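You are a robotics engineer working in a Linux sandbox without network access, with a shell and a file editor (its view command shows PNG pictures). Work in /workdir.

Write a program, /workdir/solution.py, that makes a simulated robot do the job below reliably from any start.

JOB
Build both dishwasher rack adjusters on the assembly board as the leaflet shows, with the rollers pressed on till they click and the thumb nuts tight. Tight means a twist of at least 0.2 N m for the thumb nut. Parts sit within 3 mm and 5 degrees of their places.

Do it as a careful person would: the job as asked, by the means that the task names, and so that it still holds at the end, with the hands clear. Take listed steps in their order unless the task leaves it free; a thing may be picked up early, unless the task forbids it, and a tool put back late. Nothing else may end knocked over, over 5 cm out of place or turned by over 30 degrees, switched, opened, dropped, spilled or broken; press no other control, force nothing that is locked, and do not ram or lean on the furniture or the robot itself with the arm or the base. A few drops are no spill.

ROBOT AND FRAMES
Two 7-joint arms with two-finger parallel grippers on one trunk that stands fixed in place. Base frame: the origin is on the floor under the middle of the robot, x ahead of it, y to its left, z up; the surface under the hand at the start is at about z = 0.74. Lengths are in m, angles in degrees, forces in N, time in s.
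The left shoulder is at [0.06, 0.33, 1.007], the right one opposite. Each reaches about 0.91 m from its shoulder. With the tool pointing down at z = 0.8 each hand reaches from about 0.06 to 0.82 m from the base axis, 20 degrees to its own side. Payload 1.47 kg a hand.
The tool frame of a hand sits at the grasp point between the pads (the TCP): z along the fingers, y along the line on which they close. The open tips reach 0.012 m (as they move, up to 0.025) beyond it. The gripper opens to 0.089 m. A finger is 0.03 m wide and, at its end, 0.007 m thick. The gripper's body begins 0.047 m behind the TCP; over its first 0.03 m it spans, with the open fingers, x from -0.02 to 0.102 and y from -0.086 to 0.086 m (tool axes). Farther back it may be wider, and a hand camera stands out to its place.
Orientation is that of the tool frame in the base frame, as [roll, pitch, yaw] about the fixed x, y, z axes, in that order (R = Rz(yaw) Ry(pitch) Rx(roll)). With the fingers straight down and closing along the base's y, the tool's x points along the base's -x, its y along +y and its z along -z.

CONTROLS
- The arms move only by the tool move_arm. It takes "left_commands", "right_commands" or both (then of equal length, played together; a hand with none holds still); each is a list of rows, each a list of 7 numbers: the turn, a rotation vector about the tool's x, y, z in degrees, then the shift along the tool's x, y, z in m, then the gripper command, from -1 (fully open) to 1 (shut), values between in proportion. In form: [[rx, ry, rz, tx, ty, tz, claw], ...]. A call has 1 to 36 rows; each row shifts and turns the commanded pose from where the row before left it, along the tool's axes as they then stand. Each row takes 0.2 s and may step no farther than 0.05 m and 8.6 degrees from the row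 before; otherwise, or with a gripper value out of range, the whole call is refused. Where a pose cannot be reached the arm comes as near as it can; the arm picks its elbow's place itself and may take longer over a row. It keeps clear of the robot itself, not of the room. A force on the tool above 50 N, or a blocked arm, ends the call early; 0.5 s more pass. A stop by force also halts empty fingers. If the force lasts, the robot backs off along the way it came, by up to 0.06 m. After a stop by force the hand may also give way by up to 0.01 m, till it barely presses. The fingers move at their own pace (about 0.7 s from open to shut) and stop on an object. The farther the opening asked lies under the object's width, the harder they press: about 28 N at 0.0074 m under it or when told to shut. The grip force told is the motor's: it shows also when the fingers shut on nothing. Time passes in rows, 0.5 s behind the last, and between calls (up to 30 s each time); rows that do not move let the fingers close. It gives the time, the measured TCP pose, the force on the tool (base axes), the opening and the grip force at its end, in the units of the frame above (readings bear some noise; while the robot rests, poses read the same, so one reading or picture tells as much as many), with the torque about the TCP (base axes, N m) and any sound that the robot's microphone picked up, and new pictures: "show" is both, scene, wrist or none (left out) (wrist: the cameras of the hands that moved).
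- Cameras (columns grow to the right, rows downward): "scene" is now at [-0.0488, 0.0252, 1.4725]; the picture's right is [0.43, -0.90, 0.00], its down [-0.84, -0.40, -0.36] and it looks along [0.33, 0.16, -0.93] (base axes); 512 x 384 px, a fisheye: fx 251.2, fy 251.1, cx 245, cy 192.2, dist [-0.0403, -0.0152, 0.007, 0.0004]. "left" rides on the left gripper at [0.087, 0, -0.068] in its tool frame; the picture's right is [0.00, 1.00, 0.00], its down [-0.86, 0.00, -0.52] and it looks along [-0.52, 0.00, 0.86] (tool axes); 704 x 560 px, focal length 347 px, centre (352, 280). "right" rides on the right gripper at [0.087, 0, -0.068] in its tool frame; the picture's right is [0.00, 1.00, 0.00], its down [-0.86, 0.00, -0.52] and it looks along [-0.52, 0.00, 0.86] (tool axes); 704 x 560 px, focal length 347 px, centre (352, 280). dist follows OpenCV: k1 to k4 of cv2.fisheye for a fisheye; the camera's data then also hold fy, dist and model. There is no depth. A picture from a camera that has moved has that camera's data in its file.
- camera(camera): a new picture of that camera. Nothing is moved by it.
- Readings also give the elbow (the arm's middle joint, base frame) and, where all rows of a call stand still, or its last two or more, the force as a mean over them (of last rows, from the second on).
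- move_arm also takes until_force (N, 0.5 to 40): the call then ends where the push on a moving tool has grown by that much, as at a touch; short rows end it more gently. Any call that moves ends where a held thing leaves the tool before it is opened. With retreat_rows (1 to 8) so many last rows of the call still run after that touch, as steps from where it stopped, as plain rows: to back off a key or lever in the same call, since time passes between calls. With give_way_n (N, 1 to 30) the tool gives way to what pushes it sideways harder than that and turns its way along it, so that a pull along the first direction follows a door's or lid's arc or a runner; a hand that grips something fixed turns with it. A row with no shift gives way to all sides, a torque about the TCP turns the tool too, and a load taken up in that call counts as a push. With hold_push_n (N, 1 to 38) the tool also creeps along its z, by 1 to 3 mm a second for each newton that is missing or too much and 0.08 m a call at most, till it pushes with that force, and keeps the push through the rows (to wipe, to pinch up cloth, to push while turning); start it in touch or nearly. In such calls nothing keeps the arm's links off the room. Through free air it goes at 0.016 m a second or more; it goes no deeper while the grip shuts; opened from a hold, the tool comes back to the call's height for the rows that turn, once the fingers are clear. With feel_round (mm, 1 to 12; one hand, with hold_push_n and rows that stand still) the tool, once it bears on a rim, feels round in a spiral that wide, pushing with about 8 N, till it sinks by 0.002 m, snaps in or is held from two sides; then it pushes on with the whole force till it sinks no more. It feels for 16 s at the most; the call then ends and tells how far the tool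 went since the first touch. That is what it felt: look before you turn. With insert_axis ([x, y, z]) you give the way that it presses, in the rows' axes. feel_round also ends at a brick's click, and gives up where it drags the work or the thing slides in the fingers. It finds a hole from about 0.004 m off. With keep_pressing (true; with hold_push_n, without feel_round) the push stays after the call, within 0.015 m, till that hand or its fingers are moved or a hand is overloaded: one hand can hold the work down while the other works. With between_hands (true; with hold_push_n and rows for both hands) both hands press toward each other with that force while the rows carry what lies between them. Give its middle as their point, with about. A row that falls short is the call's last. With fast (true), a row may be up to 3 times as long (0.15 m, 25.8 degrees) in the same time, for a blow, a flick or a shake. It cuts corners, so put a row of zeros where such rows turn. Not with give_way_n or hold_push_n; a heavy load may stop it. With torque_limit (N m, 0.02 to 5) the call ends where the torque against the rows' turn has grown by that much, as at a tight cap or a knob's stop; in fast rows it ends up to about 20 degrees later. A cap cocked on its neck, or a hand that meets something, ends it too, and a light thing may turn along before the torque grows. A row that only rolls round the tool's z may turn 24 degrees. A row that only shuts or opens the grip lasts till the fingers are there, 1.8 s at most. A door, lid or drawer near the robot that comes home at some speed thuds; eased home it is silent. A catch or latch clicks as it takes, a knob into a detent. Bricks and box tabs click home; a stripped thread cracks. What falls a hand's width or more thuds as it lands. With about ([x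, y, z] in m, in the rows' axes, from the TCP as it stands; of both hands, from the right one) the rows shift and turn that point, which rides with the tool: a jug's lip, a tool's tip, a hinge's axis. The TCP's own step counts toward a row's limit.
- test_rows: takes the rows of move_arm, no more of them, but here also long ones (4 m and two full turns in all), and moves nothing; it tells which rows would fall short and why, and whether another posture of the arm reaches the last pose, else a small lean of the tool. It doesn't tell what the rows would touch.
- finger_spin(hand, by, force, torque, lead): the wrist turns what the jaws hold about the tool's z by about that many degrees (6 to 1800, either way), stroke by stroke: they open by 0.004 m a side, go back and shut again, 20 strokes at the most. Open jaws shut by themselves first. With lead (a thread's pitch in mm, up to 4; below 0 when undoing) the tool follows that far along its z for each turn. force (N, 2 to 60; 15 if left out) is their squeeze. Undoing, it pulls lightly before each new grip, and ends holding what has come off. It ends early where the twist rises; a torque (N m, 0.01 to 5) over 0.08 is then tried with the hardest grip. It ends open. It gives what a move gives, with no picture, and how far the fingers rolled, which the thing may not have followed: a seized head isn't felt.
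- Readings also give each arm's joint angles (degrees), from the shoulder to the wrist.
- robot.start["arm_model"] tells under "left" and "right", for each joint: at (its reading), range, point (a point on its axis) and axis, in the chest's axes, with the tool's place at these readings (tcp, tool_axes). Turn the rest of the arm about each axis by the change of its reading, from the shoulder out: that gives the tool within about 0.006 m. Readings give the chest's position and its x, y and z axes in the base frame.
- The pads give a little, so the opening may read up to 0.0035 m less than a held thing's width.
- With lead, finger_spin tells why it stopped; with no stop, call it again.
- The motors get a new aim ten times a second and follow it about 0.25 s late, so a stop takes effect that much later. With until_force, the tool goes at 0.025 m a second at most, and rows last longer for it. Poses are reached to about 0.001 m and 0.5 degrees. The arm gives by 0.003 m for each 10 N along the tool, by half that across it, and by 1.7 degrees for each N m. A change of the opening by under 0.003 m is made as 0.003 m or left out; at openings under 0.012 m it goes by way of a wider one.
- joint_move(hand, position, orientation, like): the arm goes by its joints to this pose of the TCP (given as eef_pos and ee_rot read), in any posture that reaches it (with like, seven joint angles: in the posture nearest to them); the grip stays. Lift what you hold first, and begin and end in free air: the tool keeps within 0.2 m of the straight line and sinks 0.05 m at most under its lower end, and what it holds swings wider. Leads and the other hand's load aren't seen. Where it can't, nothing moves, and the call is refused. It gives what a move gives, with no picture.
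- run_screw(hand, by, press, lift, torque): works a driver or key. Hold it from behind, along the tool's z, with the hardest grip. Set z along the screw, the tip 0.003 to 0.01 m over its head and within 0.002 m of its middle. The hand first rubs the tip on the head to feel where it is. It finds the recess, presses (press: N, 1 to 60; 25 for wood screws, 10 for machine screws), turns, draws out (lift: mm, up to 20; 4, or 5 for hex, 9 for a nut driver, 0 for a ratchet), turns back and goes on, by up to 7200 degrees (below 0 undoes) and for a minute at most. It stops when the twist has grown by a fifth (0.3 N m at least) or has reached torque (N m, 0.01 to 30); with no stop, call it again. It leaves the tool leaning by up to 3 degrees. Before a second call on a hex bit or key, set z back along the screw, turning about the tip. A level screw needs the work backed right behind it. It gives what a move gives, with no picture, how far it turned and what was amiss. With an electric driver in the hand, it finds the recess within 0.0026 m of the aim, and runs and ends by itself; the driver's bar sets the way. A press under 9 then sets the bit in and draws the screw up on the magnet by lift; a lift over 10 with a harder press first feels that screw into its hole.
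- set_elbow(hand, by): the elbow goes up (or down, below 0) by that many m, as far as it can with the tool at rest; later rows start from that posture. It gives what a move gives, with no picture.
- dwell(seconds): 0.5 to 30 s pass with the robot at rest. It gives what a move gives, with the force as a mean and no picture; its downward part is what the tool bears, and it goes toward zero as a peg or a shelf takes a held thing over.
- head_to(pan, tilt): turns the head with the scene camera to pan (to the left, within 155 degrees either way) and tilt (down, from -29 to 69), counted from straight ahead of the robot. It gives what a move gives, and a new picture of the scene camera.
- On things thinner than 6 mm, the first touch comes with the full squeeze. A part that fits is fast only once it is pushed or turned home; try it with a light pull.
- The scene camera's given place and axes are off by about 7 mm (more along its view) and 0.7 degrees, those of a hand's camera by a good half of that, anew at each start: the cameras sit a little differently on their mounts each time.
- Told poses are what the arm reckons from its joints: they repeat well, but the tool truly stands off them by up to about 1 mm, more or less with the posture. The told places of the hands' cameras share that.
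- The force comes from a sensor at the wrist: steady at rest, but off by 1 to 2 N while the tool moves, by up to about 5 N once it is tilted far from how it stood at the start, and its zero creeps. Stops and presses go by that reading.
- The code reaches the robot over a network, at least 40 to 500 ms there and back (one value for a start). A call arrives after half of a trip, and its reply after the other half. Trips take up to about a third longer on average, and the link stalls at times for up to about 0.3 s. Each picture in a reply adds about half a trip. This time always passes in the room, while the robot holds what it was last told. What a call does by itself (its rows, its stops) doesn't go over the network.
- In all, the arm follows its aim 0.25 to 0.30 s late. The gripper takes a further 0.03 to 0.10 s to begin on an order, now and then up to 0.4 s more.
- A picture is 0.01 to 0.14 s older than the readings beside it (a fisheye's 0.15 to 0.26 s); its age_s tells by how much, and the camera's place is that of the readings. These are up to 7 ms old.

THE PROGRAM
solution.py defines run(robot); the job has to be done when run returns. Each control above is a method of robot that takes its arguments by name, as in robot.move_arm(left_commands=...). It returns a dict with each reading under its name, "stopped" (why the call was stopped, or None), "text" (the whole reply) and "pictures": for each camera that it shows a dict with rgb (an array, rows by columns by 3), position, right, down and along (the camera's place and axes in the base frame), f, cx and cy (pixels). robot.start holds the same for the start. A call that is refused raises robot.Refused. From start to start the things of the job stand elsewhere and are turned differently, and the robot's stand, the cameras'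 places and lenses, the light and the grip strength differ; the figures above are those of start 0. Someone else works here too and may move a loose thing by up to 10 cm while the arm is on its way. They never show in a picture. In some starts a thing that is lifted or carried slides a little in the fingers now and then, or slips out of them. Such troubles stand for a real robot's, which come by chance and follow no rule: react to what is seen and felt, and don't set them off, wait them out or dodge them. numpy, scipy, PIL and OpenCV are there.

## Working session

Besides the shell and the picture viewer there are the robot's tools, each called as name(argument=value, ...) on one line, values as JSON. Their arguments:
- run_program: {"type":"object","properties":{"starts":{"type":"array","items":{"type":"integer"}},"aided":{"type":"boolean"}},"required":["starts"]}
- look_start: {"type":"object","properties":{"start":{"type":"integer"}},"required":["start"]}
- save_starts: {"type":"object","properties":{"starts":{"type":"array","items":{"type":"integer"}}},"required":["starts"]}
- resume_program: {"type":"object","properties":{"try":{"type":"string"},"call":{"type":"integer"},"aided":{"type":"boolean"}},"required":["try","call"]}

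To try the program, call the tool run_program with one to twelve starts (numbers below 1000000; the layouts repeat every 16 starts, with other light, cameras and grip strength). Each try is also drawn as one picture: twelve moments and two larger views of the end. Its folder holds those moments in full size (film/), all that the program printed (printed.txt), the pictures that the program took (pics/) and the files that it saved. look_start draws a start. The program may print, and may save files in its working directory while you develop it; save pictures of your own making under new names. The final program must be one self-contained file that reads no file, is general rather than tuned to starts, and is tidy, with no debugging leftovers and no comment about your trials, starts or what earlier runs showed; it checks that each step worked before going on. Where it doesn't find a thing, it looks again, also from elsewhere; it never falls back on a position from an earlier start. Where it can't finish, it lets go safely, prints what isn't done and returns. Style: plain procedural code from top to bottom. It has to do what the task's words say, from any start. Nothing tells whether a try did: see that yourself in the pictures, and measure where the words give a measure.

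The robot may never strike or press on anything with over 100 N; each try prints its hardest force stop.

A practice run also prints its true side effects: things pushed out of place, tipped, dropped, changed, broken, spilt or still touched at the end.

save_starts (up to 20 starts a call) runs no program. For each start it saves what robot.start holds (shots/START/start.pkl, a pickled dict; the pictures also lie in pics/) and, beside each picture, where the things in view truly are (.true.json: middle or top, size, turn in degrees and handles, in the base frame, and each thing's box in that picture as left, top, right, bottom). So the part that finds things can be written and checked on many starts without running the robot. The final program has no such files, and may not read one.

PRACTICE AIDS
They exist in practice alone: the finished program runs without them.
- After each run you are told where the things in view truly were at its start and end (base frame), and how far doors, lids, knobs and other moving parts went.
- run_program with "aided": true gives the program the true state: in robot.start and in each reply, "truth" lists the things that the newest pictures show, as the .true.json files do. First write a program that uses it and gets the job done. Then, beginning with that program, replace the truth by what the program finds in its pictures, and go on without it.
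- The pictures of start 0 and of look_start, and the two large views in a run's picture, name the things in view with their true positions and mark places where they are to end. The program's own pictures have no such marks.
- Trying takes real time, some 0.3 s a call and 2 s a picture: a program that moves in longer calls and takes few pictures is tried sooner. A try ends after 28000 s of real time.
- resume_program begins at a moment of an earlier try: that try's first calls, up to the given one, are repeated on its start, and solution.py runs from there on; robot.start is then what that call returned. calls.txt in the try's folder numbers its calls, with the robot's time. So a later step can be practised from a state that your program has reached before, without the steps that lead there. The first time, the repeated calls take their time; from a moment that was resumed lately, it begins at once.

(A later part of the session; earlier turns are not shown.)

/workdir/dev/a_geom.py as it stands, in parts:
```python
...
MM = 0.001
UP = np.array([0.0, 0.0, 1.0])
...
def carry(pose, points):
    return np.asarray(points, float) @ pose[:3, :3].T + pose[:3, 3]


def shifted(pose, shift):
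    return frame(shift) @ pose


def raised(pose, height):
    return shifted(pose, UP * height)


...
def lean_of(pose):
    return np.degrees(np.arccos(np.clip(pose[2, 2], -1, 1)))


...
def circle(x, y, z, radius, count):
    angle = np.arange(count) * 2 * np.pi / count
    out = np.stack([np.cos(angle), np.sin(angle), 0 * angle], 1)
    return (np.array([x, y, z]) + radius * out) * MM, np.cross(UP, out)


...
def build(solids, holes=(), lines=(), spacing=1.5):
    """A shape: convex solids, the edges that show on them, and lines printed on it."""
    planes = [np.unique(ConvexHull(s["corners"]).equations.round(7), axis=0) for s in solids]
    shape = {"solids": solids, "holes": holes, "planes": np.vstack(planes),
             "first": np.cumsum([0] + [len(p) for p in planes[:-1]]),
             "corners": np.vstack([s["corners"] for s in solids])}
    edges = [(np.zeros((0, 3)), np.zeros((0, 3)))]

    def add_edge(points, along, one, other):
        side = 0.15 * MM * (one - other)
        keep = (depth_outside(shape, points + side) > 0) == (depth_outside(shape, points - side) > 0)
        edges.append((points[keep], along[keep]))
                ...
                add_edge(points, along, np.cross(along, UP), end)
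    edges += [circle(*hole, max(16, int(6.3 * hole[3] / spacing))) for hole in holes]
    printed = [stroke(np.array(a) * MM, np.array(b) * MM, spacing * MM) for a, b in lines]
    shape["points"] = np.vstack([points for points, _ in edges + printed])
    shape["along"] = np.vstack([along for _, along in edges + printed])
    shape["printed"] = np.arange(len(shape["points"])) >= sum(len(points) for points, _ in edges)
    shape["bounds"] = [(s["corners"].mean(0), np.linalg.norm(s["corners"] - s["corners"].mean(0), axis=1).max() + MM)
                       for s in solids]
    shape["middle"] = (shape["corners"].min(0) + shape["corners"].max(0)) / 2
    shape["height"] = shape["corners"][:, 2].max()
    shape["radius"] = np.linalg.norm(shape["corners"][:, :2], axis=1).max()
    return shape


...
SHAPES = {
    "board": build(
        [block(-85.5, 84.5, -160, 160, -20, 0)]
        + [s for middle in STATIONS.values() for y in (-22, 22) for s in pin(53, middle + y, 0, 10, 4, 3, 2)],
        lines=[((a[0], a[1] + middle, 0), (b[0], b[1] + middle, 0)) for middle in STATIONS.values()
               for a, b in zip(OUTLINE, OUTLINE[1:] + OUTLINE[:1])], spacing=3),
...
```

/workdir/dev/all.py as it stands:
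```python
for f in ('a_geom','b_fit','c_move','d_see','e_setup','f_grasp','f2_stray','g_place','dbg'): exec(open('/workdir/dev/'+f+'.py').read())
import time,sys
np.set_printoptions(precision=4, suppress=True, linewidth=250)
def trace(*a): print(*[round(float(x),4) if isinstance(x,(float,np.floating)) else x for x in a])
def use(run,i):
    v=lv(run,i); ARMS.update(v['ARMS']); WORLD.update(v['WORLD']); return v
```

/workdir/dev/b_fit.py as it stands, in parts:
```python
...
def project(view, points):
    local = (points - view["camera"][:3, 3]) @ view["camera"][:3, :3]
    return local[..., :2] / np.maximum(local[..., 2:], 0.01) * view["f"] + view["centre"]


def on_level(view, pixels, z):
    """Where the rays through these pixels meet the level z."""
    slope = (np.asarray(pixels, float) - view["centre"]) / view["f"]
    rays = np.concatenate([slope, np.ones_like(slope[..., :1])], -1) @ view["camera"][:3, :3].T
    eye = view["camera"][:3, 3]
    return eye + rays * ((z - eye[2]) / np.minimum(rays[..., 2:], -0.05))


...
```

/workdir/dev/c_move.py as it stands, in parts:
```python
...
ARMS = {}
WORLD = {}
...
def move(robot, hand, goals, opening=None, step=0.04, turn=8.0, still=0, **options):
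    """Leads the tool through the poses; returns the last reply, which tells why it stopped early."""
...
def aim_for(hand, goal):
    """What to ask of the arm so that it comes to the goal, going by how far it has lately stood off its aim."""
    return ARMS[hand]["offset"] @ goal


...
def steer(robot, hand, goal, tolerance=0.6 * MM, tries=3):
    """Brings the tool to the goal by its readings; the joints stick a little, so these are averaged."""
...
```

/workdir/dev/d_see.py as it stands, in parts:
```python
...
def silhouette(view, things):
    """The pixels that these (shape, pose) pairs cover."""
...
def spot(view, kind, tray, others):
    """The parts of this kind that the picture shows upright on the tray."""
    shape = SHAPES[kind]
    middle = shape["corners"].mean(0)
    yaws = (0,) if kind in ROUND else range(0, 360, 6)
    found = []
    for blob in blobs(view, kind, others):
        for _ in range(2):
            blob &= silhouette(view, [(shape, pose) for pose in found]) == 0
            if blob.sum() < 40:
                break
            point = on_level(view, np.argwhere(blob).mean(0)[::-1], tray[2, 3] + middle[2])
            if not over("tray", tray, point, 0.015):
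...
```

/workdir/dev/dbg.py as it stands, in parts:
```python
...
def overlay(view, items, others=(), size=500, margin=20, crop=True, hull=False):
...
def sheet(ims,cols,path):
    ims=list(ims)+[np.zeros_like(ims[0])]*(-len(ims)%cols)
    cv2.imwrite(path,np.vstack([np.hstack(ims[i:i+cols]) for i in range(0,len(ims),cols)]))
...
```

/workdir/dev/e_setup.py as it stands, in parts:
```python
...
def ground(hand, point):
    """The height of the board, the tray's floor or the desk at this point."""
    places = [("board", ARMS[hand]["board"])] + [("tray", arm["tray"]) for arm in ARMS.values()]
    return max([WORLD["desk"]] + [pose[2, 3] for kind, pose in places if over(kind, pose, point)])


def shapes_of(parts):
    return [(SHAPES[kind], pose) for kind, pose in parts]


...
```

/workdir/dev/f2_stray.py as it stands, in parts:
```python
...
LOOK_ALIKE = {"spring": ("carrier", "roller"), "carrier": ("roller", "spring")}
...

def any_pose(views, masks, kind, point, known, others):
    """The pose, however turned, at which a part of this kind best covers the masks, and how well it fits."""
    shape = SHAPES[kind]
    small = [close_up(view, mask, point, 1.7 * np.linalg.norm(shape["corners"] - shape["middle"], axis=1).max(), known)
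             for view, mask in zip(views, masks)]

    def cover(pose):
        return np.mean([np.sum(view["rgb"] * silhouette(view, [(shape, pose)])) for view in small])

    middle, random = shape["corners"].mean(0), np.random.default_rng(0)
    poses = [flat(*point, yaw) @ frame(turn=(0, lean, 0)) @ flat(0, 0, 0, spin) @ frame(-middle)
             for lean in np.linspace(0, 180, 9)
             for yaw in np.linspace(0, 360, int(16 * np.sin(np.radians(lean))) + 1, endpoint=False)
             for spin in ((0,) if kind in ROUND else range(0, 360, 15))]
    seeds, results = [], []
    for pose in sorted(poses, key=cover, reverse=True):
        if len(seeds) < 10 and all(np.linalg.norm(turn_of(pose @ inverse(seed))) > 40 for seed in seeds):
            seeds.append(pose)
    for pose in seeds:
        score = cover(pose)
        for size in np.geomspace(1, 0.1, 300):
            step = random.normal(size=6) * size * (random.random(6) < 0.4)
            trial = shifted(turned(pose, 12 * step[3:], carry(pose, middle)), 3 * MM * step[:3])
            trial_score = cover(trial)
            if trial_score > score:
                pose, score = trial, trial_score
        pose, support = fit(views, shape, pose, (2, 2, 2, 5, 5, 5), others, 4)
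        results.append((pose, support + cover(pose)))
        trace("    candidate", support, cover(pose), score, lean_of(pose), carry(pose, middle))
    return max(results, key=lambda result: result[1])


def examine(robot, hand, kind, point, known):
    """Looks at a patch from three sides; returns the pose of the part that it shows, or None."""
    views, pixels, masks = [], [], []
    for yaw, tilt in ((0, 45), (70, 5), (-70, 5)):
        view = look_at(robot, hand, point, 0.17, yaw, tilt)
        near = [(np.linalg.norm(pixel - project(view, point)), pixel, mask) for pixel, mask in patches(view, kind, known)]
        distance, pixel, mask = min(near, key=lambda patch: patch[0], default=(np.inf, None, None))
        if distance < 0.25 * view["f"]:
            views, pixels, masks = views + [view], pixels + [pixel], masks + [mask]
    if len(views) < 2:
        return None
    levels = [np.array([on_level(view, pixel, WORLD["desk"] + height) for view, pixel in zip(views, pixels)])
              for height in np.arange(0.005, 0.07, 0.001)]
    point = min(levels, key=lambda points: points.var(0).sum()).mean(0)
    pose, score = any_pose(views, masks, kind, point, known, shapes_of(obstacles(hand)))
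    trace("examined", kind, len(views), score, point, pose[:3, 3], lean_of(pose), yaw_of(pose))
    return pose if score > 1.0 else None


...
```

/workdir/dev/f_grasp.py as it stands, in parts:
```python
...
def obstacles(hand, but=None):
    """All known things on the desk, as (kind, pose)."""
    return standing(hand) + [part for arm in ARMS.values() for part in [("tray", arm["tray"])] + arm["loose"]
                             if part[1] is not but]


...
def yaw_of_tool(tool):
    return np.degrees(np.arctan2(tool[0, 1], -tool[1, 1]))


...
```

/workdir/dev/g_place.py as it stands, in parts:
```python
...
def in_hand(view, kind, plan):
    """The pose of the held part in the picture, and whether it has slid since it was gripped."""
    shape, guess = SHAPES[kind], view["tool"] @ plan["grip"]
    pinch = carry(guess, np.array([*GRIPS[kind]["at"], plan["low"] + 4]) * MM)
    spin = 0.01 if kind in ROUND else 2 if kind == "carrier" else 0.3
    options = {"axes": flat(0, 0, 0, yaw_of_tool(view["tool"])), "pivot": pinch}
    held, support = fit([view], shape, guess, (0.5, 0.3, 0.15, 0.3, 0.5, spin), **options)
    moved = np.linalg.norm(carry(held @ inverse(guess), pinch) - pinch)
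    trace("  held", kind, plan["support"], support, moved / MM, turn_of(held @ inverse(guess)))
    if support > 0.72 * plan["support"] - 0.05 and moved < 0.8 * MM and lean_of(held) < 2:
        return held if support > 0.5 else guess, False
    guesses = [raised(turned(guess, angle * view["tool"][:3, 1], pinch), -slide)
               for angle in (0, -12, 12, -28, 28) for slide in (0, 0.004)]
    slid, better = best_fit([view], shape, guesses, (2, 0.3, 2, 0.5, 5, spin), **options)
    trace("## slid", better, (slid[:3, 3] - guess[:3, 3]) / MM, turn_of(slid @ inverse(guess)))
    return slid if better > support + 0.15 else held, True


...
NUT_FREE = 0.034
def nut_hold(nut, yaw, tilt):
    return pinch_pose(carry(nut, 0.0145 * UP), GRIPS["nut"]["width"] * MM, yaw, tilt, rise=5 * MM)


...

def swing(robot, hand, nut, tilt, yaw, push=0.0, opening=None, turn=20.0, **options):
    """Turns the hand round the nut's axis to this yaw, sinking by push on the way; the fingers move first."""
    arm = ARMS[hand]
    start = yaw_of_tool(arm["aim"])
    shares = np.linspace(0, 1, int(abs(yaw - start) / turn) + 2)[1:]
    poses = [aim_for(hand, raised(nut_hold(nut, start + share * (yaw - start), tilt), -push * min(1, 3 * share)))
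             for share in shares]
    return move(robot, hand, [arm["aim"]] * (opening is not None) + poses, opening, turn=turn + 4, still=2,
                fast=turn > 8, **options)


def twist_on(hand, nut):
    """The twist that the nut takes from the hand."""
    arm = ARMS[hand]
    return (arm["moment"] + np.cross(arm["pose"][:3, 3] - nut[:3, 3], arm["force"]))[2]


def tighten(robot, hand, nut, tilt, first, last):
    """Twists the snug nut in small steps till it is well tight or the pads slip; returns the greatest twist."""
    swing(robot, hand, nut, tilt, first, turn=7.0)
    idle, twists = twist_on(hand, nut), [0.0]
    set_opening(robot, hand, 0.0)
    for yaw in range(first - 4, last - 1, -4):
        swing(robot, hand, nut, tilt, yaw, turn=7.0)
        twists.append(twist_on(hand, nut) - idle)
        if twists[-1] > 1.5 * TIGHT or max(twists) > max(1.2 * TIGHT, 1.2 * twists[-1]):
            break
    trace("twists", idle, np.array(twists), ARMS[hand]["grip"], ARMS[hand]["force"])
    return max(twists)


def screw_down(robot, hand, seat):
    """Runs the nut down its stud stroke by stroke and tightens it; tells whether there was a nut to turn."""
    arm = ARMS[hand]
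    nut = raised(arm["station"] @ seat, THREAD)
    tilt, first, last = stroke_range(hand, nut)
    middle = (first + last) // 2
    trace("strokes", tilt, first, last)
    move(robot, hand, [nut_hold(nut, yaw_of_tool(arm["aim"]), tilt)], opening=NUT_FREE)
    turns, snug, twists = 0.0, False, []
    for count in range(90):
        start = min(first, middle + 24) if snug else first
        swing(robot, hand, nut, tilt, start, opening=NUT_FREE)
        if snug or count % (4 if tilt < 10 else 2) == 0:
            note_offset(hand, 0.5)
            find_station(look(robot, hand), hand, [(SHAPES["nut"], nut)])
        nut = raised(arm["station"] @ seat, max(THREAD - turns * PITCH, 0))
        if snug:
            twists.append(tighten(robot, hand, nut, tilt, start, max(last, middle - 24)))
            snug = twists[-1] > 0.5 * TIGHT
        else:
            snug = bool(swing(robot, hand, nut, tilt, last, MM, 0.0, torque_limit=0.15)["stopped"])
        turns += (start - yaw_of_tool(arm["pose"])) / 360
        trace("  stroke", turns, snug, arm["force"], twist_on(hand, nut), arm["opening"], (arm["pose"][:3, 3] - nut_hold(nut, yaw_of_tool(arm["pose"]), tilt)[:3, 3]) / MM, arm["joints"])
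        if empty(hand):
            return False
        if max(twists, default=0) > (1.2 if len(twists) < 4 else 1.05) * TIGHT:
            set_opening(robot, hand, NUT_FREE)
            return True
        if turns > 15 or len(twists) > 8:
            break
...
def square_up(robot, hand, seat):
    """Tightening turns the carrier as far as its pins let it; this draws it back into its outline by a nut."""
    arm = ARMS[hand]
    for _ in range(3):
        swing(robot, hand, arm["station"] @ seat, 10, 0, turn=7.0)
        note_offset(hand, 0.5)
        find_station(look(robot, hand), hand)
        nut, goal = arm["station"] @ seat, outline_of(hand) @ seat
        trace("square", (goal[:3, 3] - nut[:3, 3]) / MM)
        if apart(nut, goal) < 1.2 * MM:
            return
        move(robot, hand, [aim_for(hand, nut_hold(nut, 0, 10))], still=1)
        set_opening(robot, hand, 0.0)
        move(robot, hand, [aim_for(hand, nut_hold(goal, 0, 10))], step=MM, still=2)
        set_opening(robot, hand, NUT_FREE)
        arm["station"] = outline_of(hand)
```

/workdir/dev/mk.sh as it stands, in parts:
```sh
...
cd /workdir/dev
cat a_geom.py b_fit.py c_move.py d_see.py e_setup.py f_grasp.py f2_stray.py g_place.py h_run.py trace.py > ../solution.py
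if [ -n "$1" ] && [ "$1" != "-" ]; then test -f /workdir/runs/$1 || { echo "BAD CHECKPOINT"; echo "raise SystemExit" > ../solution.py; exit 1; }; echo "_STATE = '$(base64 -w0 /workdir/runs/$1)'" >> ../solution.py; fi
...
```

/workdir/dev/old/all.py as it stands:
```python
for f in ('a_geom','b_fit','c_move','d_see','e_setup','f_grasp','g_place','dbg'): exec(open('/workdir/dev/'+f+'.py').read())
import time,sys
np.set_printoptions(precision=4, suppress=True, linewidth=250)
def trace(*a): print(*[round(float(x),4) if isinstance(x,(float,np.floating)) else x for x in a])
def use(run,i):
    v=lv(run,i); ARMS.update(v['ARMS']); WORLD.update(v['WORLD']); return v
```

run_program(starts=[1,11,5,3])

```text
start 1: the program ran to its end; ended at 834 s after 439 calls; force stops 0; side effects: none; picture: runs/022_start1/film.png
truly, at the start (base frame, m): assembly board middle [0.727, -0.092, 0.755], turned -90.0 degrees; adjuster carrier middle [0.771, 0.218, 0.762], turned -90.0 degrees; toothed slider middle [0.731, 0.294, 0.751], turned -90.0 degrees; ratchet pawl middle [0.755, 0.137, 0.751], turned -90.0 degrees; button spring middle [0.701, 0.134, 0.749], turned -90.0 degrees; adjuster button middle [0.653, 0.134, 0.752], turned -90.0 degrees; adjuster cover middle [0.617, 0.23, 0.752], turned -90.0 degrees; adjuster carrier middle [0.771, -0.402, 0.762], turned -90.0 degrees; toothed slider middle [0.731, -0.326, 0.751], turned -90.0 degrees; ratchet pawl middle [0.755, -0.482, 0.751], turned -90.0 degrees; button spring middle [0.701, -0.486, 0.749], turned -90.0 degrees; adjuster button middle [0.653, -0.486, 0.752], turned -90.0 degrees; adjuster cover middle [0.617, -0.39, 0.752], turned -90.0 degrees; rail roller middle [0.651, 0.298, 0.752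], turned -90.0 degrees; thumb nut middle [0.606, 0.128, 0.756], turned -90.0 degrees; rail roller middle [0.586, 0.298, 0.752], turned -90.0 degrees
truly, at the end (base frame, m): assembly board middle [0.713, -0.081, 0.755], turned -85.0 degrees; adjuster carrier middle [0.705, -0.001, 0.778], turned -86.0 degrees; adjuster button middle [0.67, -0.016, 0.784], turned -80.0 degrees; adjuster cover middle [0.69, -0.002, 0.788], turned -86.0 degrees; adjuster carrier middle [0.72, -0.158, 0.778], turned -85.0 degrees; toothed slider middle [0.731, -0.326, 0.751], turned -90.0 degrees; ratchet pawl middle [0.755, -0.482, 0.751], turned -90.0 degrees; button spring middle [0.701, -0.486, 0.749], turned -90.0 degrees; adjuster button middle [0.653, -0.486, 0.752], turned -90.0 degrees; adjuster cover middle [0.617, -0.39, 0.752], turned -90.0 degrees; thumb nut middle [0.731, -0.014, 0.796], turned -129.0 degrees; rail roller middle [0.76, -0.048, 0.774], turned -126.0 degrees; thumb nut middle [0.647, -0.019, 0.796], turned -164.0 degrees; rail roller middle [0.767, -0.104, 0.774], turned -44.0 degrees; thumb nut middle [0.606, -0.492, 0.756], turned -90.0 degrees; thumb nut middle [0.569, -0.458, 0.756], turned -90.0 degrees
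Stopped: row 1 steps farther than a row can; nothing moved
Not done: left nut, right slider, right pawl, right spring, right button, right cover, right nut, right nut

start 11: the program ran to its end; ended at 715 s after 293 calls; force stops 0; side effects: none; picture: runs/022_start11/film.png
truly, at the start (base frame, m): assembly board middle [0.692, -0.057, 0.755], turned -90.0 degrees; adjuster carrier middle [0.736, 0.253, 0.762], turned -90.0 degrees; toothed slider middle [0.696, 0.329, 0.751], turned -90.0 degrees; ratchet pawl middle [0.72, 0.172, 0.751], turned -90.0 degrees; button spring middle [0.666, 0.169, 0.749], turned -90.0 degrees; adjuster button middle [0.618, 0.169, 0.752], turned -90.0 degrees; adjuster cover middle [0.582, 0.265, 0.752], turned -90.0 degrees; adjuster carrier middle [0.736, -0.366, 0.762], turned -90.0 degrees; toothed slider middle [0.696, -0.291, 0.751], turned -90.0 degrees; ratchet pawl middle [0.72, -0.447, 0.751], turned -90.0 degrees; button spring middle [0.664, -0.472, 0.749], turned -89.0 degrees; adjuster button middle [0.618, -0.45, 0.752], turned -90.0 degrees; adjuster cover middle [0.582, -0.354, 0.752], turned -90.0 degrees; rail roller middle [0.616, 0.333, 0.752], turned -90.0 degrees; thumb nut middle [0.571, 0.163, 0.756], turned -90.0 degrees; rail roller middle [0.551, 0.333, 0.752], turned -90.0 degrees
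truly, at the end (base frame, m): assembly board middle [0.692, -0.057, 0.755], turned -90.0 degrees; adjuster carrier middle [0.692, 0.021, 0.778], turned -90.0 degrees; toothed slider middle [0.696, 0.329, 0.751], turned -90.0 degrees; ratchet pawl middle [0.72, 0.172, 0.751], turned -90.0 degrees; button spring middle [0.666, 0.169, 0.749], turned -90.0 degrees; adjuster button middle [0.618, 0.169, 0.752], turned -90.0 degrees; adjuster cover middle [0.582, 0.265, 0.752], turned -90.0 degrees; adjuster carrier middle [0.746, -0.383, 0.769], turned 12.0 degrees; toothed slider middle [0.696, -0.291, 0.751], turned -90.0 degrees; ratchet pawl middle [0.723, -0.452, 0.751], turned -89.0 degrees; button spring middle [0.664, -0.472, 0.749], turned -89.0 degrees; adjuster button middle [0.618, -0.45, 0.752], turned -90.0 degrees; adjuster cover middle [0.582, -0.354, 0.752], turned -90.0 degrees; rail roller middle [0.616, 0.333, 0.752], turned -90.0 degrees; thumb nut middle [0.571, 0.163, 0.756], turned -90.0 degrees; rail roller middle [0.551, 0.333, 0.752], turned -90.0 degrees
Stopped: no carrier for the right adjuster is to be found
Not done: right carrier, left roller, left roller, right roller, right roller, left slider, left spring, left pawl, left button, left cover, left nut, left nut, right slider, right pawl, right spring, right button, right cover, right nut, right nut

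start 5: the program ran to its end; ended at 1064 s after 525 calls; force stops 0; side effects: none; picture: runs/022_start5/film.png
truly, at the start (base frame, m): assembly board middle [0.727, -0.021, 0.755], turned -90.0 degrees; adjuster carrier middle [0.771, 0.288, 0.762], turned -90.0 degrees; toothed slider middle [0.731, 0.364, 0.751], turned -90.0 degrees; ratchet pawl middle [0.755, 0.208, 0.751], turned -90.0 degrees; button spring middle [0.701, 0.204, 0.749], turned -90.0 degrees; adjuster button middle [0.653, 0.204, 0.752], turned -90.0 degrees; adjuster cover middle [0.617, 0.3, 0.752], turned -90.0 degrees; adjuster carrier middle [0.771, -0.331, 0.762], turned -90.0 degrees; toothed slider middle [0.731, -0.255, 0.751], turned -90.0 degrees; ratchet pawl middle [0.755, -0.412, 0.751], turned -90.0 degrees; button spring middle [0.701, -0.415, 0.749], turned -90.0 degrees; adjuster button middle [0.653, -0.415, 0.752], turned -90.0 degrees; adjuster cover middle [0.617, -0.319, 0.752], turned -90.0 degrees; rail roller middle [0.651, 0.368, 0.752], turned -90.0 degrees; rail roller middle [0.586, 0.368, 0.752], turned -90.0 degrees; rail roller middle [0.651, -0.251, 0.752], turned -90.0 degrees
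truly, at the end (base frame, m): assembly board middle [0.727, -0.021, 0.755], turned -90.0 degrees; adjuster carrier middle [0.727, 0.059, 0.778], turned -92.0 degrees; toothed slider middle [0.715, 0.072, 0.772], turned -91.0 degrees; adjuster cover middle [0.641, 0.291, 0.752], turned -179.0 degrees; adjuster carrier middle [0.727, -0.098, 0.778], turned -90.0 degrees; toothed slider middle [0.731, -0.255, 0.751], turned -90.0 degrees; button spring middle [0.701, -0.415, 0.749], turned -90.0 degrees; adjuster button middle [0.653, -0.415, 0.752], turned -90.0 degrees; adjuster cover middle [0.617, -0.319, 0.752], turned -90.0 degrees; thumb nut middle [0.606, 0.199, 0.756], turned -90.0 degrees; thumb nut middle [0.569, 0.233, 0.756], turned -90.0 degrees; thumb nut middle [0.603, -0.439, 0.756], turned -147.0 degrees; thumb nut middle [0.569, -0.387, 0.756], turned -90.0 degrees; teal parts tray middle [0.701, -0.331, 0.747], turned -90.0 degrees; green parts tray middle [0.701, 0.289, 0.747], turned -90.0 degrees; green glass cloth middle [0.688, 0.531, 0.764], its own corners [[0.733, 0.575, 0.743], [0.699, 0.47, 0.741], [0.745, 0.487, 0.773], [0.661, 0.642, 0.741]], 20% lying open
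Stopped: no cover for the left adjuster is to be found
Not done: left cover, left nut, left nut, right slider, right pawl, right spring, right button, right cover, right nut, right nut

start 3: the program ran to its end; ended at 1136 s after 666 calls; force stops 0; side effects: none; picture: runs/022_start3/film.png
truly, at the start (base frame, m): assembly board middle [0.692, 0.014, 0.755], turned -90.0 degrees; adjuster carrier middle [0.736, 0.324, 0.762], turned -90.0 degrees; toothed slider middle [0.696, 0.4, 0.751], turned -90.0 degrees; ratchet pawl middle [0.72, 0.243, 0.751], turned -90.0 degrees; button spring middle [0.666, 0.24, 0.749], turned -90.0 degrees; adjuster button middle [0.618, 0.24, 0.752], turned -90.0 degrees; adjuster cover middle [0.582, 0.336, 0.752], turned -90.0 degrees; adjuster carrier middle [0.736, -0.296, 0.762], turned -90.0 degrees; toothed slider middle [0.696, -0.22, 0.751], turned -90.0 degrees; ratchet pawl middle [0.72, -0.376, 0.751], turned -90.0 degrees; button spring middle [0.666, -0.38, 0.749], turned -90.0 degrees; adjuster button middle [0.626, -0.402, 0.752], turned -172.0 degrees; adjuster cover middle [0.582, -0.284, 0.752], turned -90.0 degrees; rail roller middle [0.616, 0.404, 0.752], turned -90.0 degrees; thumb nut middle [0.571, 0.234, 0.756], turned -90.0 degrees; rail roller middle [0.551, 0.404, 0.752], turned -90.0 degrees
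truly, at the end (base frame, m): assembly board middle [0.692, 0.014, 0.755], turned -90.0 degrees; adjuster carrier middle [0.691, 0.092, 0.778], turned -89.0 degrees; adjuster button middle [0.656, 0.077, 0.784], turned -87.0 degrees; adjuster cover middle [0.676, 0.091, 0.788], turned -89.0 degrees; adjuster carrier middle [0.692, -0.064, 0.778], turned -90.0 degrees; button spring middle [0.657, -0.077, 0.77], turned -67.0 degrees; adjuster cover middle [0.677, -0.064, 0.788], turned -90.0 degrees; rail roller middle [0.741, 0.143, 0.774], turned -136.0 degrees; thumb nut middle [0.717, 0.078, 0.796], turned -133.0 degrees; rail roller middle [0.744, 0.043, 0.774], turned -139.0 degrees; thumb nut middle [0.632, 0.076, 0.796], turned -121.0 degrees; rail roller middle [0.743, -0.014, 0.774], turned -57.0 degrees; teal parts tray middle [0.666, -0.296, 0.747], turned -90.0 degrees; green parts tray middle [0.666, 0.324, 0.747], turned -90.0 degrees; red tea towel middle [0.685, -0.513, 0.76], its own corners [[0.568, -0.518, 0.741], [0.66, -0.553, 0.741], [0.814, -0.462, 0.741], [0.721, -0.543, 0.774]], 17% lying open; green glass cloth middle [0.653, 0.567, 0.764], its own corners [[0.697, 0.61, 0.743], [0.663, 0.505, 0.741], [0.71, 0.522, 0.773], [0.626, 0.677, 0.741]], 20% lying open
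Both adjusters are built.
```

```bash
cd /workdir/runs; for s in 11 5; do echo "--- $s"; grep -n -E "##|!!" 022_start$s/trace.txt | grep -v snap | head -3 | cut -c1-130; n=$(grep -n "##" 022_start$s/trace.txt | head -1 | cut -d: -f1); tail -n +$((n-4)) 022_start$s/trace.txt | grep -v candidate | head -22 | cut -c1-150; done; echo; grep -E "##|!!" 022_start3/trace.txt | grep -v -E "snap|twist|torque" | head -5 | cut -c1-150
```

```text
--- 11
43:162s c82 p25 ## slid 0.8387 [1.55 -0.78 -5.46] [-0.60 -3.05 1.02]
45:162s c82 p25 ## not in carrier 0.0057 False
49:183s c90 p25 ## restock carrier
156s c77 p23 shut 0.0108 27.6 [-0.10 0.29 0.17] [-31.9, 61.1, 45.0, 71.7, -47.3, 54.6, 18.3]
156s c78 p24 gripped 0.7207 [0.12 0.82 0.06] [0.01 -0.02 0.14]
162s c81 p24 hauled carrier 0.0057 [-0.12 0.25 -0.56]
162s c82 p25   held carrier 0.7207 0.4341 1.157 [-0.57 -0.09 0.27]
162s c82 p25 ## slid 0.8387 [1.55 -0.78 -5.46] [-0.60 -3.05 1.02]
162s c82 p25   board 0.8203 [-0.05 0.47 0.18] 0.09484
162s c82 p25 ## not in carrier 0.0057 False
162s c82 p25 release carrier 0.9323 7.035 7.035 -8.594e-16 [60.00 -0.00 18.35]
174s c85 p25 hauled carrier 0.0057 [-0.20 0.19 -0.46]
179s c87 p25 lower True [0.01 0.34 7.77] [0.00 0.20 0.60] []
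183s c90 p25 ## restock carrier
204s c101 p29 examined carrier 3 1.617 [0.7409 -0.3652 0.7486] [0.7253 -0.3650 0.7528] 179.9 -127.9
204s c101 p29 pinch carrier 0.9923 1.207e-06 -88.73 0.02502 [0.7500 -0.3585 0.7735]
228s c105 p29   steer [-1.11 0.94 -6.64] [0.20 0.00 -0.03]
229s c106 p29   steer [-0.81 1.04 -6.44] [0.30 0.11 0.17]
231s c107 p29 lower True [2.11 -0.64 15.70] [-1.20 0.70 3.10] []
258s c121 p33 examined carrier 3 1.639 [0.7426 -0.3654 0.7486] [0.7268 -0.3652 0.7529] 179.4 159.9
258s c121 p33 pinch carrier 1.074 0 -88.75 0.0251 [0.7516 -0.3587 0.7735]
281s c125 p33   steer [-0.06 0.02 -0.36] [-0.20 -0.00 -0.05]
283s c126 p33 lower True [-0.04 0.18 7.39] [-0.4000 0.1000 0.8000] []
309s c140 p37 examined carrier 3 1.57 [0.7421 -0.3667 0.7486] [0.7265 -0.3665 0.7525] 180 39.63
309s c140 p37 pinch carrier 1.05 0 -88.49 0.025 [0.7512 -0.3599 0.7735]
--- 5
183:475s c250 p53 ## slid 0.3857 [4.13 0.03 1.34] [0.11 -28.69 -0.04]
186:475s c250 p53 ## not in button 0.0147 False
190:493s c258 p53 ## restock button
468s c245 p51 shut 0.0147 27.9 [0.43 -0.44 -0.09] [-19.8, 41.2, 36.0, 103.6, -41.6, 38.0, 39.7]
468s c246 p52 gripped 0.494 [0.24 1.32 -0.00] [-0.00 -0.00 0.00]
475s c249 p52 hauled button 0.0147 [0.61 -0.65 -0.30]
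475s c250 p53   held button 0.494 0.2703 0.05196 [0.00 -0.00 0.00]
475s c250 p53 ## slid 0.3857 [4.13 0.03 1.34] [0.11 -28.69 -0.04]
475s c250 p53   board 0.7896 [-0.29 -0.13 -0.18] -0.001533
475s c250 p53   station 0.7296 0.7487 [0.03 0.01 -0.04] [0.44 -0.03 -0.21] -0.6477
475s c250 p53 ## not in button 0.0147 False
475s c250 p53 release button 0.1394 10.05 10.05 -1.224e-15 [-70.00 -50.00 8.32]
483s c253 p53 hauled button 0.0147 [0.53 -0.56 -0.24]
488s c255 p53 lower True [0.71 -0.07 7.95] [0.20 -0.50 0.60] []
493s c258 p53 ## restock button
513s c269 p57 examined button 3 1.606 [0.6320 0.2428 0.7467] [0.6320 0.2430 0.7439] 2.46 23.55
513s c269 p57 plan button 2.969e-34 False 5 10 -1.218e-15 -1.218e-15 0.0252 0.0192
513s c269 p57 plan button 2.969e-34 False 5 10 -1.218e-15 -1.218e-15 0.0252 0.0192
522s c272 p58 seen button [0.32 0.16 0.00] 4.938e-11
525s c274 p58   steer [-1.08 -0.12 -0.62] [-0.00 0.10 0.00]
527s c275 p58   steer [0.02 -0.22 0.48] [-0.00 0.10 0.00]
529s c276 p58 lower False [0.38 -0.18 0.22] [0.10 -0.10 0.10] []
530s c277 p58 shut 0.0147 27.2 [0.25 -0.27 0.20] [-32.5, 40.8, 45.0, 110.1, -49.3, 38.1, 41.7]
530s c278 p59 gripped 0.3647 [0.59 1.71 -0.00] [-0.00 -0.00 0.00]
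538s c281 p59 hauled button 0.0147 [0.39 -0.51 -0.05]
```

```bash
cd /workdir/runs; grep -E "stroke|twists|begin left nut|  board" 022_start1/trace.txt | tail -n 62 | awk 'NR<=40 && NR%2==0 || NR>52' | cut -c1-170; grep -A14 "## stopped" 022_start1/trace.txt | grep -E "^  File" | tail -5
```

```text
546s c309 p62   stroke 0.2636 False [1.16 -0.80 3.38] -0.07545 0.0261 [-0.24 -1.16 0.65] [-5.7, 76.1, 63.5, 53.5, -42.6, 53.7, -41.7]
554s c313 p63   board 0.943 [-0.57 0.60 0.22] 0.152
562s c316 p63   stroke 1.055 False [-0.21 -1.13 3.03] -0.07576 0.0252 [-0.73 -1.77 0.25] [-5.7, 76.4, 63.9, 53.4, -43.0, 54.3, -41.6]
568s c319 p64   stroke 1.319 False [-0.10 -1.87 2.84] -0.03478 0.0252 [-0.52 -1.85 0.51] [-5.9, 75.6, 62.7, 54.4, -41.6, 53.3, -41.9]
576s c323 p65   board 0.951 [-0.85 0.14 0.01] 0.2128
585s c326 p65   stroke 2.111 False [-0.32 -1.19 3.35] -0.05468 0.0261 [-0.89 -1.41 0.60] [-6.5, 75.7, 63.3, 55.1, -42.3, 53.3, -41.6]
592s c329 p66   stroke 2.376 False [0.55 -1.97 3.13] -0.05693 0.0255 [-1.08 -2.07 0.97] [-6.8, 75.2, 62.6, 56.0, -41.6, 52.7, -41.7]
599s c333 p67   board 0.9619 [-1.32 0.79 0.17] 0.392
609s c336 p67   stroke 3.168 False [-0.97 -1.44 2.20] -0.05041 0.0255 [-1.07 -2.04 0.36] [-6.6, 73.3, 59.5, 57.7, -38.1, 50.9, -42.4]
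615s c339 p68   stroke 3.432 False [0.10 -1.40 1.20] -0.04669 0.0261 [-0.78 -1.81 0.42] [-6.7, 72.7, 58.8, 58.2, -37.2, 50.7, -42.5]
623s c343 p69   board 0.9646 [-1.00 0.95 0.13] 0.4081
632s c346 p69   stroke 4.224 False [-1.47 -1.33 2.89] -0.05807 0.0252 [-1.60 -2.52 0.31] [-7.3, 72.6, 59.0, 59.2, -37.5, 50.4, -42.3]
638s c349 p70   stroke 4.489 False [-0.30 -2.20 2.90] -0.05247 0.0252 [-0.78 -2.37 0.88] [-7.9, 72.0, 58.7, 60.6, -37.0, 49.5, -42.4]
646s c353 p71   board 0.9586 [-1.70 0.84 0.00] 0.4784
654s c356 p71   stroke 5.282 False [-1.67 -1.16 2.46] -0.05724 0.0261 [-1.10 -1.90 0.17] [-8.1, 70.9, 57.2, 62.1, -35.3, 48.4, -42.6]
661s c359 p72   stroke 5.547 False [0.25 -1.76 2.57] -0.07644 0.0255 [-0.80 -2.29 0.24] [-8.5, 70.4, 57.0, 63.2, -34.8, 47.7, -42.9]
668s c363 p73   board 0.9613 [-1.18 0.92 0.13] 0.4879
676s c366 p73   stroke 6.083 True [-0.30 -2.80 0.60] -0.121 0.0252 [0.27 -0.27 0.35] [26.6, 54.2, 9.6, 66.5, -42.6, 46.2, 74.5]
690s c376 p74 twists -0.006922 [0.00 0.12 0.13 0.13 0.21 0.25 0.31] 27.8 [-0.9900 -0.4700 0.9700]
696s c379 p74 === begin left nut
781s c415 p80   board 0.9255 [0.22 0.08 -0.28] 0.0719
786s c416 p80   stroke 4.506 False [1.50 -3.01 0.72] 0.01565 0.0261 [-0.85 -2.05 0.08] [2.3, 67.0, 60.1, 59.9, -54.8, 78.3, -38.0]
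793s c418 p80   stroke 5.007 False [-0.20 -2.24 2.25] 0.0009658 0.0261 [-0.55 -1.35 0.38] [2.7, 66.6, 58.9, 59.8, -53.6, 77.8, -38.5]
800s c420 p80   stroke 5.508 False [1.10 -2.01 1.79] 0.002581 0.0261 [-0.65 -1.15 -0.32] [2.4, 66.9, 59.6, 60.0, -54.4, 78.0, -38.1]
807s c422 p80   stroke 6.009 False [1.20 -2.55 2.27] 0.003304 0.0261 [-0.75 -1.15 0.08] [2.1, 66.9, 59.7, 60.3, -54.3, 77.7, -38.0]
811s c424 p81   board 0.9198 [-0.10 0.11 -0.34] -0.02627
814s c425 p81   stroke 6.131 True [0.70 -2.50 0.10] -0.1983 0.0252 [-0.13 -1.96 0.47] [8.3, 60.3, 43.3, 60.6, -38.9, 72.1, 93.2]
816s c427 p82   board 0.8788 [0.76 -0.24 0.13] 0.1101
829s c436 p82 twists -9.468e-05 [0.00 0.12 0.13 0.21 0.27 0.25 0.28 0.31] 28 [1.35 -2.54 0.39]
829s c436 p82   stroke 6.207 True [1.35 -2.54 0.39] 0.3095 0.0255 [0.7068 -0.9589 0.9745] [6.2, 61.7, 47.8, 60.9, -43.1, 73.3, 45.4]
  File "solution.py", line 1612, in run
  File "solution.py", line 1604, in work
  File "solution.py", line 1575, in install
  File "solution.py", line 1513, in square_up
  File "solution.py", line 1452, in swing
```

```bash
cd /workdir/runs; n=$(grep -n "begin left cover" 022_start5/trace.txt | head -1 | cut -d: -f1); tail -n +$n 022_start5/trace.txt | grep -v -E "candidate|steer|board|^ " | head -32 | cut -c1-150;  grep -c "##" 022_start3/trace.txt; grep -E "square|placed" 022_start3/trace.txt | cut -c1-110
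```

```text
548s c288 p61 === begin left cover
548s c288 p61 plan cover 0.4242 False 5.5 15 -0.3885 -1.665 0.0216 0.0236
554s c291 p62 seen cover [-0.37 -0.47 0.00] 0.3436
559s c294 p62 lower False [0.38 0.01 0.24] [0.20 -0.50 0.00] []
561s c295 p62 shut 0 20.2 [0.33 -0.44 -0.06] [-42.3, 35.3, 43.1, 119.3, -52.9, 27.3, 38.6]
564s c297 p62 ## restock cover
584s c308 p66 examined cover 3 1.815 [0.6782 0.3035 0.7457] [0.6768 0.3032 0.7479] 179.9 76.78
584s c308 p66 pinch cover 0.9433 0 -94.98 0.07681 [0.6748 0.2805 0.7651]
598s c313 p66 lower False [-0.70 -0.15 0.43] [0.10 -0.50 0.20] []
600s c314 p66 shut 0 22 [0.13 -0.34 7.68] [-34.7, 59.4, 55.8, 86.2, -52.9, 63.1, -62.0]
626s c327 p70 examined cover 3 1.779 [0.6921 0.3010 0.7457] [0.6905 0.3007 0.7479] 179.6 67.96
626s c327 p70 pinch cover 0.9335 8.538e-07 -94.55 0.07685 [0.6887 0.2780 0.7651]
640s c333 p70 lower False [0.40 0.19 0.04] [0.30 -0.40 0.00] []
641s c334 p70 shut 0 22.6 [-0.41 -0.46 6.97] [-31.0, 59.0, 52.0, 82.6, -49.7, 62.2, -63.9]
668s c347 p74 examined cover 3 1.805 [0.7075 0.2989 0.7457] [0.7060 0.2985 0.7479] 179.9 -118.9
668s c347 p74 pinch cover 0.9253 8.538e-07 -94.05 0.07682 [0.7044 0.2759 0.7651]
681s c352 p74 lower False [-0.48 -0.52 -0.17] [0.20 -0.10 0.00] []
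683s c353 p74 !! move_arm stopped in row 1 (left hand): the held thing left the tool; the commanded pose is now the measured one []
683s c353 p74 shut 0 20.4 [-0.41 -0.35 7.72] [-24.7, 58.2, 45.0, 77.2, -43.0, 61.9, -67.4]
709s c366 p78 examined cover 3 1.815 [0.7280 0.2967 0.7457] [0.7266 0.2964 0.7480] 179.8 13.74
709s c366 p78 pinch cover 0.9265 0 -94.09 0.07681 [0.7250 0.2737 0.7651]
721s c371 p78 lower False [0.22 1.08 0.13] [-0.40 -0.30 0.30] []
722s c372 p78 shut 0 22.6 [-0.35 -0.26 6.10] [-2.2, 53.1, 10.7, 70.9, -10.2, 56.5, -84.1]
748s c385 p82 examined cover 3 1.844 [0.7387 0.2954 0.7457] [0.7374 0.2951 0.7478] 179.7 59.25
748s c385 p82 pinch cover 0.9299 0 -94.33 0.07683 [0.7357 0.2724 0.7651]
761s c390 p82 lower False [-0.72 0.18 0.24] [0.00 0.00 0.20] []
763s c391 p82 shut 0 22.8 [-0.05 -0.06 6.54] [8.7, 55.3, -6.3, 66.3, 6.0, 58.3, -92.1]
789s c404 p86 examined cover 3 1.836 [0.7373 0.2954 0.7457] [0.7360 0.2950 0.7478] 179.9 -55.09
789s c404 p86 pinch cover 0.7814 0 86.04 0.07681 [0.7376 0.3177 0.7651]
804s c409 p86 lower False [-0.16 -0.38 -0.17] [-0.20 -0.20 0.10] []
806s c410 p86 shut 0.064 26.9 [0.43 -0.22 3.62] [27.8, 66.8, -49.7, 64.0, 48.7, 68.8, 66.8]
806s c410 p86 release cover 9.984e-07 180 70 -6.594e-15 [-70.00 0.00 25.14]
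0
120s c70 p22 placed carrier 0.8738 0.9492 [0.06 -0.16 -0.27] [0.23 0.12 0.13]
147s c88 p26 placed carrier 0.8959 0.9542 [0.42 0.30 0.38] [-0.21 -0.17 -0.08]
337s c208 p42 placed slider 0.9889 0.8541 [0.16 0.39 -0.64] [0.29 0.20 -0.05]
360s c226 p46 placed spring 0.9048 0.9297 [-0.04 0.37 -0.42] [-0.11 -0.04 -0.00]
388s c247 p50 placed pawl 0.9487 0.6657 [0.14 -0.04 -0.09] [-0.0124 0.2425 -0.9873]
413s c266 p54 placed button 0.7635 0.876 [0.19 0.39 0.10] [-0.07 0.03 0.00]
440s c284 p58 placed cover 0.9495 0.9305 [0.35 0.36 -0.26] [0.13 -0.10 0.05]
708s c417 p75 square [0.65 -2.89 0.00]
714s c423 p76 square [-0.59 1.37 0.00]
720s c429 p77 square [0.47 1.17 0.00]
751s c452 p81 placed slider 0.989 0.8174 [0.16 0.14 -0.52] [-0.06 0.05 0.04]
776s c470 p85 placed pawl 0.9554 0.6709 [-0.44 0.05 -0.30] [-0.16 -0.19 -1.50]
801s c488 p89 placed spring 0.9146 0.881 [0.2440 -0.0887 -0.8041] [-0.02 -0.01 -0.00]
828s c507 p93 placed button 0.7162 0.8905 [-0.26 0.42 -0.09] [0.09 0.08 -0.00]
854s c525 p97 placed cover 0.9337 0.8967 [0.48 -0.07 0.45] [0.12 0.13 0.01]
1125s c658 p114 square [0.30 -1.37 0.00]
1131s c664 p115 square [0.68 -0.17 0.00]
```

```bash
cd /workdir/dev; python - <<'E'
def sub(f,a,b,n=1):
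    s=open(f).read(); assert a in s,(f,a); open(f,'w').write(s.replace(a,b,n))
sub('f2_stray.py','''def any_pose(views, masks, kind, point, known, others):''','''def any_pose(views, masks, hand, kind, point, known):''')
sub('f2_stray.py','''    def cover(pose):
        return np.mean([np.sum(view["rgb"] * silhouette(view, [(shape, pose)])) for view in small])

''','''    floor = min(ground(hand, point + offset) for offset in circle(0, 0, 0, shape["radius"] / MM, 8)[0])

    def sunk(pose):
        return max(floor - carry(pose, shape["corners"])[:, 2].min(), 0)

    def cover(pose):
        covered = [np.sum(view["rgb"] * silhouette(view, [(shape, pose)])) for view in small]
        return np.mean(covered) - max(sunk(pose) - MM, 0) / 0.01

''')
sub('f2_stray.py','''    for pose in sorted(poses, key=cover, reverse=True):''','''    for pose in sorted((raised(pose, sunk(pose)) for pose in poses), key=cover, reverse=True):''')
sub('f2_stray.py','''(2, 2, 2, 5, 5, 5), others, 4)''','''(2, 2, 2, 5, 5, 5), shapes_of(obstacles(hand)), 4)''')
sub('f2_stray.py','''any_pose(views, masks, kind, point, known, shapes_of(obstacles(hand)))''','''any_pose(views, masks, hand, kind, point, known)''')
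sub('g_place.py','''    if support > 0.72 * plan["support"] - 0.05 and moved < 0.8 * MM and lean_of(held) < 2:''','''    if (plan["support"] < 0.6 or support > 0.68 * plan["support"]) and moved < 0.8 * MM and lean_of(held) < 2:''')
s=open('g_place.py').read()
a=s.index('def swing'); b=s.index('def twist_on')
s=s[:a]+'''def swing(robot, hand, nut, tilt, yaw, shift=(0, 0, 0), opening=None, **options):
    """Turns the hand round the nut's axis to this yaw, adding the shift on the way; the fingers move first."""
    arm = ARMS[hand]
    start, turn = yaw_of_tool(arm["aim"]), 24 if options.get("fast") else 8
    poses = [aim_for(hand, shifted(nut_hold(nut, start + share * (yaw - start), tilt), share * np.array(shift)))
             for share in np.linspace(0, 1, int(1.2 * abs(yaw - start) / turn) + 2)[1:]]
    return move(robot, hand, [arm["aim"]] * (opening is not None) + poses, opening, turn=turn, still=2, **options)


'''+s[b:]
s=s.replace(', turn=7.0)',')')
s=s.replace('swing(robot, hand, nut, tilt, start, opening=NUT_FREE)','swing(robot, hand, nut, tilt, start, opening=NUT_FREE, fast=True)')
s=s.replace('''            snug = bool(swing(robot, hand, nut, tilt, last, MM, 0.0, torque_limit=0.15)["stopped"])
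''','''            snug = bool(swing(robot, hand, nut, tilt, last, bias, 0.0, fast=True, torque_limit=0.15)["stopped"])
            if not snug:
                bias[:2] += 0.6 * (nut_hold(nut, last, tilt) - arm["pose"])[:2, 3]
''')
s=s.replace('turns, snug, twists = 0.0, False, []','turns, snug, twists, bias = 0.0, False, [], -MM * UP')
s=s.replace('''        move(robot, hand, [aim_for(hand, nut_hold(goal, 0, 10))], step=MM, still=2)
''','''        move(robot, hand, [aim_for(hand, nut_hold(goal, 0, 10))], step=MM, still=2)
        steer(robot, hand, nut_hold(goal, 0, 10))
''')
open('g_place.py','w').write(s)
E
cat >> dbg.py <<'E'
def ex(run,i,kind,hand,show=True):
    """re-runs examine on pictures i-2..i"""
    import __main__ as m
    vs=[use(run,j) for j in (i-2,i-1,i)]
    it=iter(vs); m.look_at=lambda *a,**k: next(it)
    v=vs[0]; point=carry(v['camera'],(0,-0.15*.17,.17)); point=on_level(v,project(v,point),WORLD['desk']+.02)
    if 'examining' in WORLD: point=WORLD['examining']
    known=shapes_of(part for part in obstacles(hand) if part[0] in (kind,*LOOK_ALIKE.get(kind,())))
    pose=examine(None,hand,kind,point,known)
    return vs,pose
E
sed -i 's/^    views, pixels, masks = \[\], \[\], \[\]$/&\n    trace("examining", WORLD.update(examining=point) or point)/' f2_stray.py
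cat > /tmp/t.py <<'E'
exec(open('/workdir/dev/all.py').read())
ims=[]
for run,i,kind,hand in (('022_start11',29,'carrier','right'),('022_start5',66,'cover','left'),('022_start5',57,'button','left')):
    t=time.time(); vs,p=ex(run,i,kind,hand); print(time.time()-t)
    ims+=[overlay(v,[(SHAPES[kind],p)],size=330) for v in vs]
sheet(ims,3,'/tmp/s.png')
E
python /tmp/t.py | awk '/candidate/{c++; if(c<=4)print; next}{c=0;print}' | cut -c1-120
```

```text
examining [ 0.7399 -0.3647  0.7636]
    candidate 0.2652 0.7579 0.7714 15.624 [ 0.7363 -0.3687  0.7804]
    candidate 0.2209 0.3943 0.4334 137.3881 [ 0.7373 -0.3638  0.7809]
    candidate 0.376 0.466 0.6232 163.1722 [ 0.7306 -0.3592  0.76  ]
    candidate 0.1113 0.4653 0.4751 1.9854 [ 0.7586 -0.3757  0.7615]
examined carrier 3 1.5913 [ 0.7409 -0.3652  0.7486] [ 0.7253 -0.365   0.7477] 0.0622 1.308
15.285293340682983
examining [ 0.7399 -0.3647  0.7636]
0.10551714897155762Traceback (most recent call last):
    m, n = a.shape[-2:]
    ^^^^
ValueError: not enough values to unpack (expected 2, got 0)

During handling of the above exception, another exception occurred:

Traceback (most recent call last):
  File "/tmp/t.py", line 5, in <module>
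    ims+=[overlay(v,[(SHAPES[kind],p)],size=330) for v in vs]
          ~~~~~~~^^^^^^^^^^^^^^^^^^^^^^^^^^^^^^^
  File "<string>", line 10, in overlay
  File "<string>", line 42, in visible_edges
  File "<string>", line 29, in inverse
numpy.linalg.LinAlgError: 0-dimensional array given. Array must be at least two-dimensional
```

View /tmp/s.png

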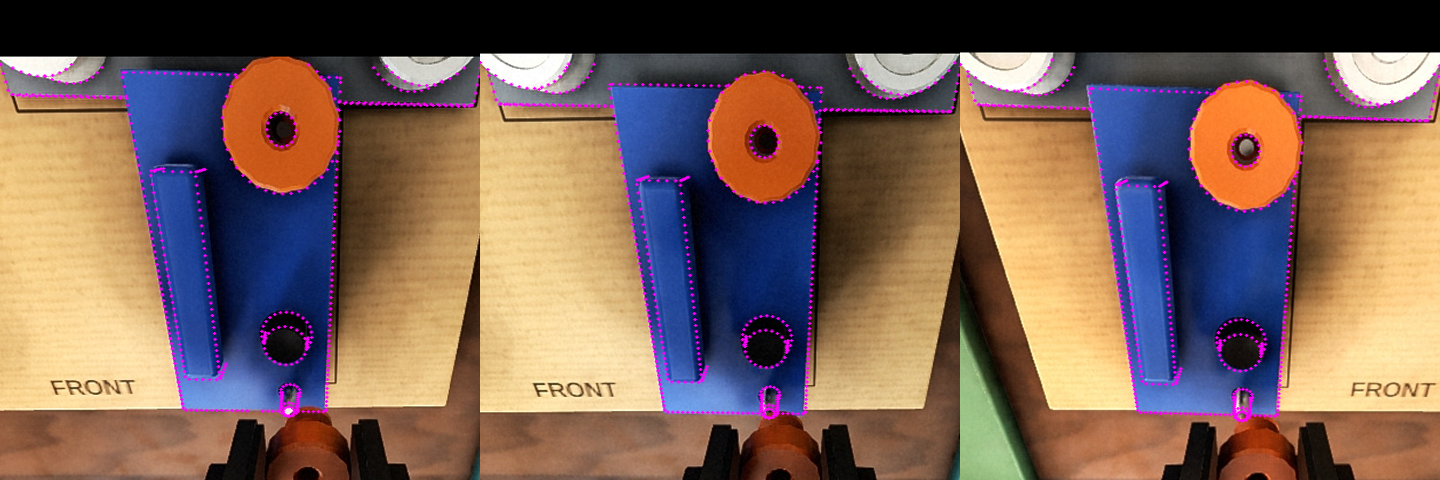

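```bash
cd /workdir/dev; python - <<'E'
def sub(f,a,b,n=1):
    s=open(f).read(); assert a in s,(f,a); open(f,'w').write(s.replace(a,b,n))
sub('a_geom.py','''    planes = [np.unique(ConvexHull(s["corners"]).equations.round(7), axis=0) for s in solids]
''','''    hulls = [ConvexHull(s["corners"]) for s in solids]
    planes = [np.unique(hull.equations.round(7), axis=0) for hull in hulls]
''')
sub('a_geom.py','''(shape["corners"].min(0) + shape["corners"].max(0)) / 2''','''np.average([middle for middle, _ in shape["bounds"]], 0, [hull.volume for hull in hulls])''')
sub('d_see.py','''    middle = shape["corners"].mean(0)
''','''    middle = shape["middle"]
''')
sub('f2_stray.py','shape["corners"].mean(0), np.random','shape["middle"], np.random')
sub('dbg.py',"    vs=[use(run,j)","    WORLD.pop('examining',None); vs=[use(run,j)")
E
python /tmp/t.py | awk '/candidate/{c++; if(c<=3)print; next}{c=0;print}' | cut -c1-120
```

```text
examining [ 0.7399 -0.3647  0.7636]
    candidate 0.7022 0.8979 0.9272 0.076 [ 0.7367 -0.3647  0.7517]
    candidate 0.3715 0.1394 0.6148 161.2191 [ 0.7377 -0.3666  0.7717]
    candidate 0.1114 0.3654 0.4784 1.8229 [ 0.7528 -0.3708  0.7477]
examined carrier 3 1.6001 [ 0.7409 -0.3652  0.7486] [ 0.7253 -0.365   0.7477] 0.076 1.3084
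15.605572700500488
examining [0.6762 0.3093 0.7607]
    candidate 0.8752 0.8906 0.9006 0.3815 [0.6772 0.3072 0.7479]
    candidate 0.5859 0.8886 0.8949 0.0337 [0.6764 0.2992 0.7481]
    candidate 0.556 0.5753 0.7922 165.1118 [0.6761 0.2995 0.7509]
examined cover 3 1.7658 [0.6782 0.3035 0.7457] [0.6768 0.3032 0.7438] 0.3815 -4.9736
3.4958302974700928
examining [0.6304 0.2474 0.7607]
    candidate 0.8017 0.8142 0.8295 2.0726 [0.632  0.2433 0.7514]
    candidate 0.3325 0.6031 0.67 97.2153 [0.6317 0.2425 0.7514]
    candidate 0.3667 0.6409 0.657 105.4153 [0.6321 0.2428 0.7522]
examined button 3 1.6329 [0.632  0.2427 0.7467] [0.632  0.2432 0.7436] 2.9015 -85.9509
2.5450212955474854
```

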